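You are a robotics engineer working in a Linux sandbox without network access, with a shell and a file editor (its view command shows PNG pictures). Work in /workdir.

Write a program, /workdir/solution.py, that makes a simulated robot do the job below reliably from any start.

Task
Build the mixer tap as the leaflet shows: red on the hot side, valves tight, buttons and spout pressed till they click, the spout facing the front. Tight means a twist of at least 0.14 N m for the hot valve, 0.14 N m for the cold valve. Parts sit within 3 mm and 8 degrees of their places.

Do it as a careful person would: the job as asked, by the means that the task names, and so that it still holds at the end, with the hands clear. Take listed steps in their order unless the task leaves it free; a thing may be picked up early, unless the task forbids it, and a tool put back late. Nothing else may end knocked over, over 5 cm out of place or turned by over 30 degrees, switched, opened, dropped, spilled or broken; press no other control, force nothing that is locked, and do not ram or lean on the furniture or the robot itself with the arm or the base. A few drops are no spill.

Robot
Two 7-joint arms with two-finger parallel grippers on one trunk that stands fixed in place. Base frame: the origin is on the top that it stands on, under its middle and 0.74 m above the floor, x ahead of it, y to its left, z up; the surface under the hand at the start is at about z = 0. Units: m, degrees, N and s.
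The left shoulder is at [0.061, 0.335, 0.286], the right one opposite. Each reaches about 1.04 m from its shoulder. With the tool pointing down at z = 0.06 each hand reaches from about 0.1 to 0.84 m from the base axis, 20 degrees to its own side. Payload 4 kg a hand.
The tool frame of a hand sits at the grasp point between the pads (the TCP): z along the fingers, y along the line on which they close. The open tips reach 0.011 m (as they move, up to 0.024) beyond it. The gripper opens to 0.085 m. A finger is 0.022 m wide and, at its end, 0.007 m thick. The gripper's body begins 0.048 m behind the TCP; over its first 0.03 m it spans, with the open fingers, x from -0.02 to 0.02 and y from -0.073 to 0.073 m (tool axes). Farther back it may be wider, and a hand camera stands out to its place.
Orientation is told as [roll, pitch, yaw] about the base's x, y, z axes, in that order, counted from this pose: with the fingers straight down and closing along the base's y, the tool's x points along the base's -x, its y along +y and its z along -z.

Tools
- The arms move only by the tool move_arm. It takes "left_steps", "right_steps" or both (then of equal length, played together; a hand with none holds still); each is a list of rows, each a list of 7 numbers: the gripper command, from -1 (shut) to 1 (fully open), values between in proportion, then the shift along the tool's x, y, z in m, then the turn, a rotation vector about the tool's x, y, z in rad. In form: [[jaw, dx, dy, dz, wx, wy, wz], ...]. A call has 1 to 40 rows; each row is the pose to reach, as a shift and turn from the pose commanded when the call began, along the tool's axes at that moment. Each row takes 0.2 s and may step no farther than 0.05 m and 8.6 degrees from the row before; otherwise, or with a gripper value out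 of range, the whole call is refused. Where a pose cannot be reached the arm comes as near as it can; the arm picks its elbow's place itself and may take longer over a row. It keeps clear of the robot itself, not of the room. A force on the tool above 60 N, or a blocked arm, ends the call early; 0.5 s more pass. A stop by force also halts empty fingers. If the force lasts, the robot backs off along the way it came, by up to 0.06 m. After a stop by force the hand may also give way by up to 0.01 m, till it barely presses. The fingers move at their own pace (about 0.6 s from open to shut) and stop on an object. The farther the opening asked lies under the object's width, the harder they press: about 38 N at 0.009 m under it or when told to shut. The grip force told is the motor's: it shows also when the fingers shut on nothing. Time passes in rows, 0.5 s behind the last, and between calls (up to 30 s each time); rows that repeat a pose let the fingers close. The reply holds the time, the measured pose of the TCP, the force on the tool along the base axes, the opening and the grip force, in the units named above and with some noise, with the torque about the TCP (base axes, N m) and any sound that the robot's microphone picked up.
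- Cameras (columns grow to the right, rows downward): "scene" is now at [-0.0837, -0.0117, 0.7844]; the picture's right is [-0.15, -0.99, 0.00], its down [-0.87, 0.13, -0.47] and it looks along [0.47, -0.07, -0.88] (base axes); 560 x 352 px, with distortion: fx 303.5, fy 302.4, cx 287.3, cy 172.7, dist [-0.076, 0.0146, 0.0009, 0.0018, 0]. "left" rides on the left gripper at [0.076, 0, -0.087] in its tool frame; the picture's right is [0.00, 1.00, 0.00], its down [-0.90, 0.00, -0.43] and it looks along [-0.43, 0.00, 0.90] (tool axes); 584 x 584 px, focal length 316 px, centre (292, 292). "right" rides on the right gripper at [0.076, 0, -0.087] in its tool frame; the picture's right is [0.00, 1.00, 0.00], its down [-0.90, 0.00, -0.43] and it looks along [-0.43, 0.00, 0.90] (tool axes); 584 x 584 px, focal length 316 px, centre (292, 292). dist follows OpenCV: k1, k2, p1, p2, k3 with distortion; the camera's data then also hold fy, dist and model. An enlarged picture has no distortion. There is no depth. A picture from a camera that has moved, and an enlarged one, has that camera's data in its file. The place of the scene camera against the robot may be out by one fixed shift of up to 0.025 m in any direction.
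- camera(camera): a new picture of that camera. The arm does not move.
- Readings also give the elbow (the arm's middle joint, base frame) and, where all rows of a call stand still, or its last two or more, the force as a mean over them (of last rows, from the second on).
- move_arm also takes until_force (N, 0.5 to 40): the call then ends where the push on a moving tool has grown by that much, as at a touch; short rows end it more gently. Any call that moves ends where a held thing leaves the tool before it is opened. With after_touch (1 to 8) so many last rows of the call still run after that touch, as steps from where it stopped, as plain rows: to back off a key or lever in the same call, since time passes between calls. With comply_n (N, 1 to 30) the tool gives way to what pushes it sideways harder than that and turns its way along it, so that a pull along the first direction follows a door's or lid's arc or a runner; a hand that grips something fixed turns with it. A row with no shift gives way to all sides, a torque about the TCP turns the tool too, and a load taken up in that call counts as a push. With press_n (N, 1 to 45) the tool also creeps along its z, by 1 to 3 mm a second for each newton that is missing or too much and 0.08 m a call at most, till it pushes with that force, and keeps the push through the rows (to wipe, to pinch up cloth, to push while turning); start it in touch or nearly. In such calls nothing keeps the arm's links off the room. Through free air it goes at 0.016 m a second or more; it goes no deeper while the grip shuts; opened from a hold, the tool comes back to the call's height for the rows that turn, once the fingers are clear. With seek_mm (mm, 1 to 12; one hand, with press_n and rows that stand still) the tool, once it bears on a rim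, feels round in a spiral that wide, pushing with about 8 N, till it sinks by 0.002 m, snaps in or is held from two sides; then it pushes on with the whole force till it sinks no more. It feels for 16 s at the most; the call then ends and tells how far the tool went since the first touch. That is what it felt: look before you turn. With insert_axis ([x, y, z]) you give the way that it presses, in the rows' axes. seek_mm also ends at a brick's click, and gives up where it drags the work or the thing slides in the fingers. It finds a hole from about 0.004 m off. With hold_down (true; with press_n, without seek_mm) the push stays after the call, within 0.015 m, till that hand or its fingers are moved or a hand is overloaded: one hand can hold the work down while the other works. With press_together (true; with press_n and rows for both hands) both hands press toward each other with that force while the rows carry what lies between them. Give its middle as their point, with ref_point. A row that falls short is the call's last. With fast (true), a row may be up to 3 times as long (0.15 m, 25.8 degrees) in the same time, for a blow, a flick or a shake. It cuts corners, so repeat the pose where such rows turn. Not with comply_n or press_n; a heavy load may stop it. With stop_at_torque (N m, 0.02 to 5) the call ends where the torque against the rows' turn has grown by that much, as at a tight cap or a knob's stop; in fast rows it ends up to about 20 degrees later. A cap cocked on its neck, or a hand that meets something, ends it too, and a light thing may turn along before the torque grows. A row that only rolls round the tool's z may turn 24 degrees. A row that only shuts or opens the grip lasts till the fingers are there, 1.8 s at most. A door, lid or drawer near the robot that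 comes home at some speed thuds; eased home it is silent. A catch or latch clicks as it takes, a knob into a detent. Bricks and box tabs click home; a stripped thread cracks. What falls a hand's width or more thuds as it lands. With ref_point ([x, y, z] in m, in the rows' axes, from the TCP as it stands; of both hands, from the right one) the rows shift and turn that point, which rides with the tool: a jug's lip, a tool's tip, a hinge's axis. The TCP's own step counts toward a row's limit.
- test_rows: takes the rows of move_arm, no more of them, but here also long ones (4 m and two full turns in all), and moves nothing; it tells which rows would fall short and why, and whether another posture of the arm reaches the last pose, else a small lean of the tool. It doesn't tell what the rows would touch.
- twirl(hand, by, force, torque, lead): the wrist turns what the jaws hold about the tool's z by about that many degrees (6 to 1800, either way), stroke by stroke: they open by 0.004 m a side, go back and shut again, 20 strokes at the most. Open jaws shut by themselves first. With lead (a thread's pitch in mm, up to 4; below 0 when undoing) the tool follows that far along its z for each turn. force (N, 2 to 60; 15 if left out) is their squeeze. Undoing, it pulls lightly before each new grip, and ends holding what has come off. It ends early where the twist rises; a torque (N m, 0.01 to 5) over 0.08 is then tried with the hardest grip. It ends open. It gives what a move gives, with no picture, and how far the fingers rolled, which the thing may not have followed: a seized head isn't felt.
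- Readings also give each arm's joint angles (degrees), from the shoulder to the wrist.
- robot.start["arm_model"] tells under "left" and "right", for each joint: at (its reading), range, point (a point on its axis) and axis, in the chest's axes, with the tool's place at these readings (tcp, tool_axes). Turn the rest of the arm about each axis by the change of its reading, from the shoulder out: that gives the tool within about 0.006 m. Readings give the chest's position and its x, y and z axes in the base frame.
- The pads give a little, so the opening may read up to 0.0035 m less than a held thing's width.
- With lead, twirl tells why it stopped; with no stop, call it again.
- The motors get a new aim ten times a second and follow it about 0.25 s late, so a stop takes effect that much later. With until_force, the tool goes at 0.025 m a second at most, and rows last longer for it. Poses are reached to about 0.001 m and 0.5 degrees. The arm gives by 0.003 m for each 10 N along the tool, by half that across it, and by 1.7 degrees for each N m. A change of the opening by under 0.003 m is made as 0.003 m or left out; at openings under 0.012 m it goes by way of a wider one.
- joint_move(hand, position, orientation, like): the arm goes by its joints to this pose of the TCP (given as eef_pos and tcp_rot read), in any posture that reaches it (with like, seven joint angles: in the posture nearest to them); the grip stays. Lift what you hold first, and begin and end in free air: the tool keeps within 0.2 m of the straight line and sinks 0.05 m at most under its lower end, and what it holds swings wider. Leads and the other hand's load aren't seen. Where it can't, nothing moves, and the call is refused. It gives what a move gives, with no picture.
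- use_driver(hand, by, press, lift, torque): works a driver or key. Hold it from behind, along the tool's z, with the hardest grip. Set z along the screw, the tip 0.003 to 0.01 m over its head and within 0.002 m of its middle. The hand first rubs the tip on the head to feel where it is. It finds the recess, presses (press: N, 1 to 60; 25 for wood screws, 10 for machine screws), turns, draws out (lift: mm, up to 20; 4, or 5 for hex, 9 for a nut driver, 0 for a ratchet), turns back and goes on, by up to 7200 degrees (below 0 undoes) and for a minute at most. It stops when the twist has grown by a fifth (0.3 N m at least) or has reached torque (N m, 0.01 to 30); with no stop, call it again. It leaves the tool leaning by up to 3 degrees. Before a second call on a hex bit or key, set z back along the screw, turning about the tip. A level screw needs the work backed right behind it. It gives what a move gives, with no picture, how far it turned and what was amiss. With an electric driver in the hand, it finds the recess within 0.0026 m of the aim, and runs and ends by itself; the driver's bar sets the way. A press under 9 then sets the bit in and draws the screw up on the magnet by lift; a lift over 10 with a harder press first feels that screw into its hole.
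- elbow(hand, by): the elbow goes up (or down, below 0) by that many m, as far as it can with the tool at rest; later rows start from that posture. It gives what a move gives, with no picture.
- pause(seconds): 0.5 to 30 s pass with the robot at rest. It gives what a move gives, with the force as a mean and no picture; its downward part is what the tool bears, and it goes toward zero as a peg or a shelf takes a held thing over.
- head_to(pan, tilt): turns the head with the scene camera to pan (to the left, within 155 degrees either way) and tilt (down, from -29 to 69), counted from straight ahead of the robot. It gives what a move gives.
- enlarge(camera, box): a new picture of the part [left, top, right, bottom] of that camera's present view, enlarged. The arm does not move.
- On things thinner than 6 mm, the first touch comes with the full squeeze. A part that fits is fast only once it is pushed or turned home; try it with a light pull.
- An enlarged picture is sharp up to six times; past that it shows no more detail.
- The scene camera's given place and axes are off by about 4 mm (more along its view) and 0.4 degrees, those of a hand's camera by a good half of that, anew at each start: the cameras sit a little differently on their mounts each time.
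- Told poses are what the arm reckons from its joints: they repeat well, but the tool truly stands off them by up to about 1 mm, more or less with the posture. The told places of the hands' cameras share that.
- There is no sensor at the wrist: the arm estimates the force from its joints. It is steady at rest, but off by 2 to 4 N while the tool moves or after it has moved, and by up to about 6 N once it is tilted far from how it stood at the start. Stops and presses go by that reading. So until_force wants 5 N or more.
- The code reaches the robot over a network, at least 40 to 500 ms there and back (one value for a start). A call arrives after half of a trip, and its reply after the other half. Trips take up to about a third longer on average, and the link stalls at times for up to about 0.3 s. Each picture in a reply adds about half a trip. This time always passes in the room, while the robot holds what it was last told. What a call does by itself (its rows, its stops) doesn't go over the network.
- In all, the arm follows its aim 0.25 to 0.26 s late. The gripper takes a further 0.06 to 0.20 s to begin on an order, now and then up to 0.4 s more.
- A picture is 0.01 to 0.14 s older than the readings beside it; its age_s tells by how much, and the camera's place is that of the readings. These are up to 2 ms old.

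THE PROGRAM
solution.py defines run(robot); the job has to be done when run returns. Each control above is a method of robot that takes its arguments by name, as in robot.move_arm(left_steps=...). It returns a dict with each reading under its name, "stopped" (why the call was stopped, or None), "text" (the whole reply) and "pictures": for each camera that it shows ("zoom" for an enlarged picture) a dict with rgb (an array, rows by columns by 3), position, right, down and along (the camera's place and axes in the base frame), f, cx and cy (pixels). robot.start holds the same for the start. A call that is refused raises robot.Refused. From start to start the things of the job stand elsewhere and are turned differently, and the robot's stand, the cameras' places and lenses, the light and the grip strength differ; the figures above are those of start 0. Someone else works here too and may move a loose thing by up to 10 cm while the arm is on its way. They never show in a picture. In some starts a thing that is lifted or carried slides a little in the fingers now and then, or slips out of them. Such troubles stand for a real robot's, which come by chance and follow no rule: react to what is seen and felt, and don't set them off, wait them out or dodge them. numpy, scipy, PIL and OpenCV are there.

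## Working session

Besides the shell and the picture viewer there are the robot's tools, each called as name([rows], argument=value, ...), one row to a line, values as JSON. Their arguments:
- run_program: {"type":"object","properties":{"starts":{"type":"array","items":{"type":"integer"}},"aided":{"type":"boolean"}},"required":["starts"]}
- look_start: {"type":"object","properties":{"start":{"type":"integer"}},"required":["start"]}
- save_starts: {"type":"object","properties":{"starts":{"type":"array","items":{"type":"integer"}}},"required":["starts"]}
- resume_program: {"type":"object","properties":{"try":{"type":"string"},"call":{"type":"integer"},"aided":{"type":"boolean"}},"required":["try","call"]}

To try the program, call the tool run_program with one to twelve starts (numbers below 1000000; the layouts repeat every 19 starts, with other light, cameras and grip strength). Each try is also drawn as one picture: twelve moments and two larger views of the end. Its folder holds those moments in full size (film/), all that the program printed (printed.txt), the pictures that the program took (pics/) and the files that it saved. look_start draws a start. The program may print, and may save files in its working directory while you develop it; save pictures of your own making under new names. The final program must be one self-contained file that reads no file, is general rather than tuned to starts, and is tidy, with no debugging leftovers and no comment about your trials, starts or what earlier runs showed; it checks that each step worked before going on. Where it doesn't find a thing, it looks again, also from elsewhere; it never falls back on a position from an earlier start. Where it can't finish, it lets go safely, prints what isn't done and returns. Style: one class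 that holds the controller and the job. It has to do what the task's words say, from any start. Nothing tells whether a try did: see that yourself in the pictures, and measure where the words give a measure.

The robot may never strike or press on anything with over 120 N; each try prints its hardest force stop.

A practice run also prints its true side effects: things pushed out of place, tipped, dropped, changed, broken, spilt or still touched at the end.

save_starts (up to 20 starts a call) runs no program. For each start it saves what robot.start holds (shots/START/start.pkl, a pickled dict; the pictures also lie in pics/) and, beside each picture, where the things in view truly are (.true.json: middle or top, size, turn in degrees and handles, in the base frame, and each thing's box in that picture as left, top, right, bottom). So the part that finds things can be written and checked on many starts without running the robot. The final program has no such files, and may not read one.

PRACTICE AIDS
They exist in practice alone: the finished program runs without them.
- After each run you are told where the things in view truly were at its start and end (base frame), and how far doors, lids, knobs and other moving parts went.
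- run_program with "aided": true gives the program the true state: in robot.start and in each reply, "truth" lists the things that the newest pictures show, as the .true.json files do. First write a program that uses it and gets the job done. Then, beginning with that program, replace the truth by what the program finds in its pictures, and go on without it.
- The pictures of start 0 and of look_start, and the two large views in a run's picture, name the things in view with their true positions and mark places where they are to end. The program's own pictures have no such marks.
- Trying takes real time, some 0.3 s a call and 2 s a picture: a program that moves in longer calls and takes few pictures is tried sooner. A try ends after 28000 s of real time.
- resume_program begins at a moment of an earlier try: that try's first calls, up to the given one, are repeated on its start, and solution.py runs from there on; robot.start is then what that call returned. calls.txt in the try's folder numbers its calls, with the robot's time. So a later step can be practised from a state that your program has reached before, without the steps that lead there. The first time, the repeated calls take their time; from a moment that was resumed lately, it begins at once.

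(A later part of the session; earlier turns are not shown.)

```bash
cd /workdir && cp dev/final_c.py solution.py && md5sum solution.py && cut -c1-200 runs/038_start3021/log.txt | head -60
```

```text
e70e36fe74812985d17f6f1a96789e8b  solution.py
[ 514.7 c96 cpu1] == cold washer
      look#0x1 washer seen 0.88 [ 473.6 -373.    -0.1] t0.0 h-0 
      look#1x1 washer seen 0.88 [ 473.4 -372.9   -0.1] t0.0 h-0 
      look#1x2 washer seen 0.88 [ 473.5 -372.9    0.1] t0.0 h-0 
        feel  [ 0.2 -0.5  0.6] 0.4
        feel  [ 0.1 -0.2  0. ] 0.4
        feel  [-0.2  0.8 -0.2] 0.3
[ 531.5 c105 cpu2] grasped washer right lean 0 cost 25.0 opening 0.0328 tool [ 473.6 -372.4   24.5] t0.1 h-180
        feel  [ 0.1 -0.1 -0.3] 0.0
      hold#2 moved 0.5 seen [0.8, 0.78, 0.79, 0.5, 0.79] d [ 0.2 -0.2  0.4] tilt 0.2 spin 0.0 
      hold#3 moved 0.8 seen [0.75, 0.75, 0.74, 0.39, 0.75] d [-0.   0.3 -0.7] tilt 0.2 spin -0.0 
      place#4 [0.93] [0.2 0.1]
      gap 74.8 [  9.5 -33.3] [-0.1, 0.6, 1.4]
        feel  [-0.1  0.  -0.1] 0.2
      hold#5 moved 1.4 seen [0.78, 0.78, 0.78, 0.44, 0.41] d [-0.2 -1.4  0.1] tilt 0.2 spin 0.0 
        feel  [-0.7 -0.2  0.2] 0.1
        feel  [ 0.4 -0.3 -0.3] 0.1
        feel TOUCH [ 0.2 -0.2  3.4] 0.4
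      gap -0.6 [ 0.2 -0.3] [1.2, 2.1, -0.3]
      look#6x1 washer seen 0.85 [265.9 -84.6  66.4] t0.0 h-0 
[ 554.3 c120 cpu3]    done cold washer [1.  0.7 0.4] t0.0 h-0
[ 554.3 c120 cpu3] == cold valve
      look#7x1 valve seen 0.77 [ 314.6 -194.3   14.5] t0.0 h-0 
        feel  [ 0.4 -0.9  0.1] 0.2
        feel  [-0.6 -0.  -0. ] 0.3
        feel  [ 0.4  0.6 -0.2] 0.4
[ 568.8 c128 cpu4] grasped valve right lean 0 cost 0.0 opening 0.0275 tool [ 315.  -193.6   57.9] t0.3 h-120
        feel  [-0.2 -0.6  0.2] 0.0
      hold#8 moved 1.5 seen [0.82, 0.8, 0.79, 0.78, 0.82] d [-0.1  0.5  1.1] tilt 1.1 spin -0.0 
      hold#9 moved 0.5 seen [0.85, 0.85, 0.85, 0.82, 0.83] d [ 0.3 -0.   0.1] tilt 0.3 spin 0.0 
      place#10 [0.65] [ 0.3 -0. ]
      gap 79.1 [-17.4 -29.9] [1.2, -0.9, 1.2]
        feel  [ 0.6 -0.  -0. ] 0.3
      hold#11 moved 1.1 seen [0.77, 0.67, 0.77, 0.69, 0.72] d [-0.2 -1.  -0.3] tilt 0.2 spin -0.0 
        feel  [-0.4 -0.3 -0.1] 0.4
        feel  [-0.3  0.1  0.3] 0.3
        feel TOUCH [-0.8  0.2  7.8] 0.4
      gap -0.7 [-1.   0.2] [0.5, -0.8, 1.4]
[ 653.3 c141 cpu4]     fingers rolled: 960.0
[ 678.5 c142 cpu4]     fingers rolled: 96.0
[ 678.5 c142 cpu4]     stopped twirl the twist at the wrist rose to the torque asked for
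[ 685.6 c145 cpu4]     stopped move_arm stopped in row 6 (right hand): the torque grew by the amount asked; the commanded pose is 
[ 685.6 c145 cpu4]      {'stop_at_torque': 0.3} went [-0.2  0.   0. ] 5.6 [0.02, -0.22, -0.23]
[ 693.2 c149 cpu4]     stopped move_arm stopped in row 4 (right hand): the torque grew by the amount asked; the commanded pose is 
[ 693.2 c149 cpu4]      {'stop_at_torque': 0.3} went [-0.4  0.  -0.1] 4.7 [-0.04, -0.07, -0.08]
      look#12x1 valve seen 0.76 [264.3 -85.4  55.1] t0.0 h-120 
[ 696.6 c152 cpu4]    done cold valve [-0.9 -0.  -1.4] t0.0 h-120
[ 696.6 c152 cpu4] == hot valve
      look#13x1 valve seen 0.76 [314.4 176.1  14.5] t0.0 h0 
        feel  [ 0.3 -0.1 -0.5] 0.2
        feel  [-0.3  0.2  0.9] 0.4
        feel  [ 0.3 -0.2 -0.4] 0.1
[ 720.0 c161 cpu5] grasped valve left lean 0 cost 0.0 opening 0.0275 tool [314.8 175.8  58. ] t0.1 h60
        feel  [ 0.5 -0.1 -0.3] 0.1
      hold#14 moved 1.3 seen [0.81, 0.77, 0.77, 0.71, 0.65] d [-0.1  0.3  1.1] tilt 0.8 spin -0.0 
      hold#15 moved 0.9 seen [0.82, 0.81, 0.78, 0.8, 0.82] d [-0.3 -0.3 -0.7] tilt 0.4 spin 0.0 
      place#16 [0.85] [ 0.2 -0. ]
      gap 80.1 [17.6 30.1] [-1.0, -1.2, 0.8]
        feel  [0.2 0.  0.2] 0.4
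      hold#17 moved 1.1 seen [0.75, 0.69, 0.71, 0.74, 0.54] d [0.6 0.4 0.7] tilt 0.3 spin -0.0 
```

```bash
cd /workdir && cmp solution.py runs/035_start3035/solution.py && echo "same as tested" && python3 -m py_compile solution.py && sed -n 1,22p solution.py && grep -n -i "open(\|pickle\|json\|truth\|trial\|debug\|imread\|imwrite\|^class " solution.py; grep -c "" solution.py; cat runs/035_start30{26,27,28,29,30,31,32,33,34,35}/printed.txt
```

```text
same as tested
"""Builds the mixer tap that the leaflet shows.

Parts are found by fitting their drawn edges to the pictures, taken with a grasp that is planned
for wherever they lie, and put home by sight and touch. Each one is looked at again before the
next step begins.

Poses are 4 x 4 matrices. Lengths are in m and angles in degrees; the drawings of parts are in mm.
A RuntimeError stands for a setback from which a step may start over.
"""
from contextlib import suppress
from itertools import product
from types import SimpleNamespace as Record

import cv2
import numpy as np
from numpy.linalg import inv, norm
from scipy import ndimage
from scipy.spatial.transform import Rotation


# ---------------------------------------------------------------------------------- geometry

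852:class TapBuilder:
1903
The tap is built.
The tap is built.
The tap is built.
The tap is built.
The tap is built.
cold valve: it slipped out of the fingers
The tap is built.
The tap is built.
The tap is built.
The tap is built.
The tap is built.
```

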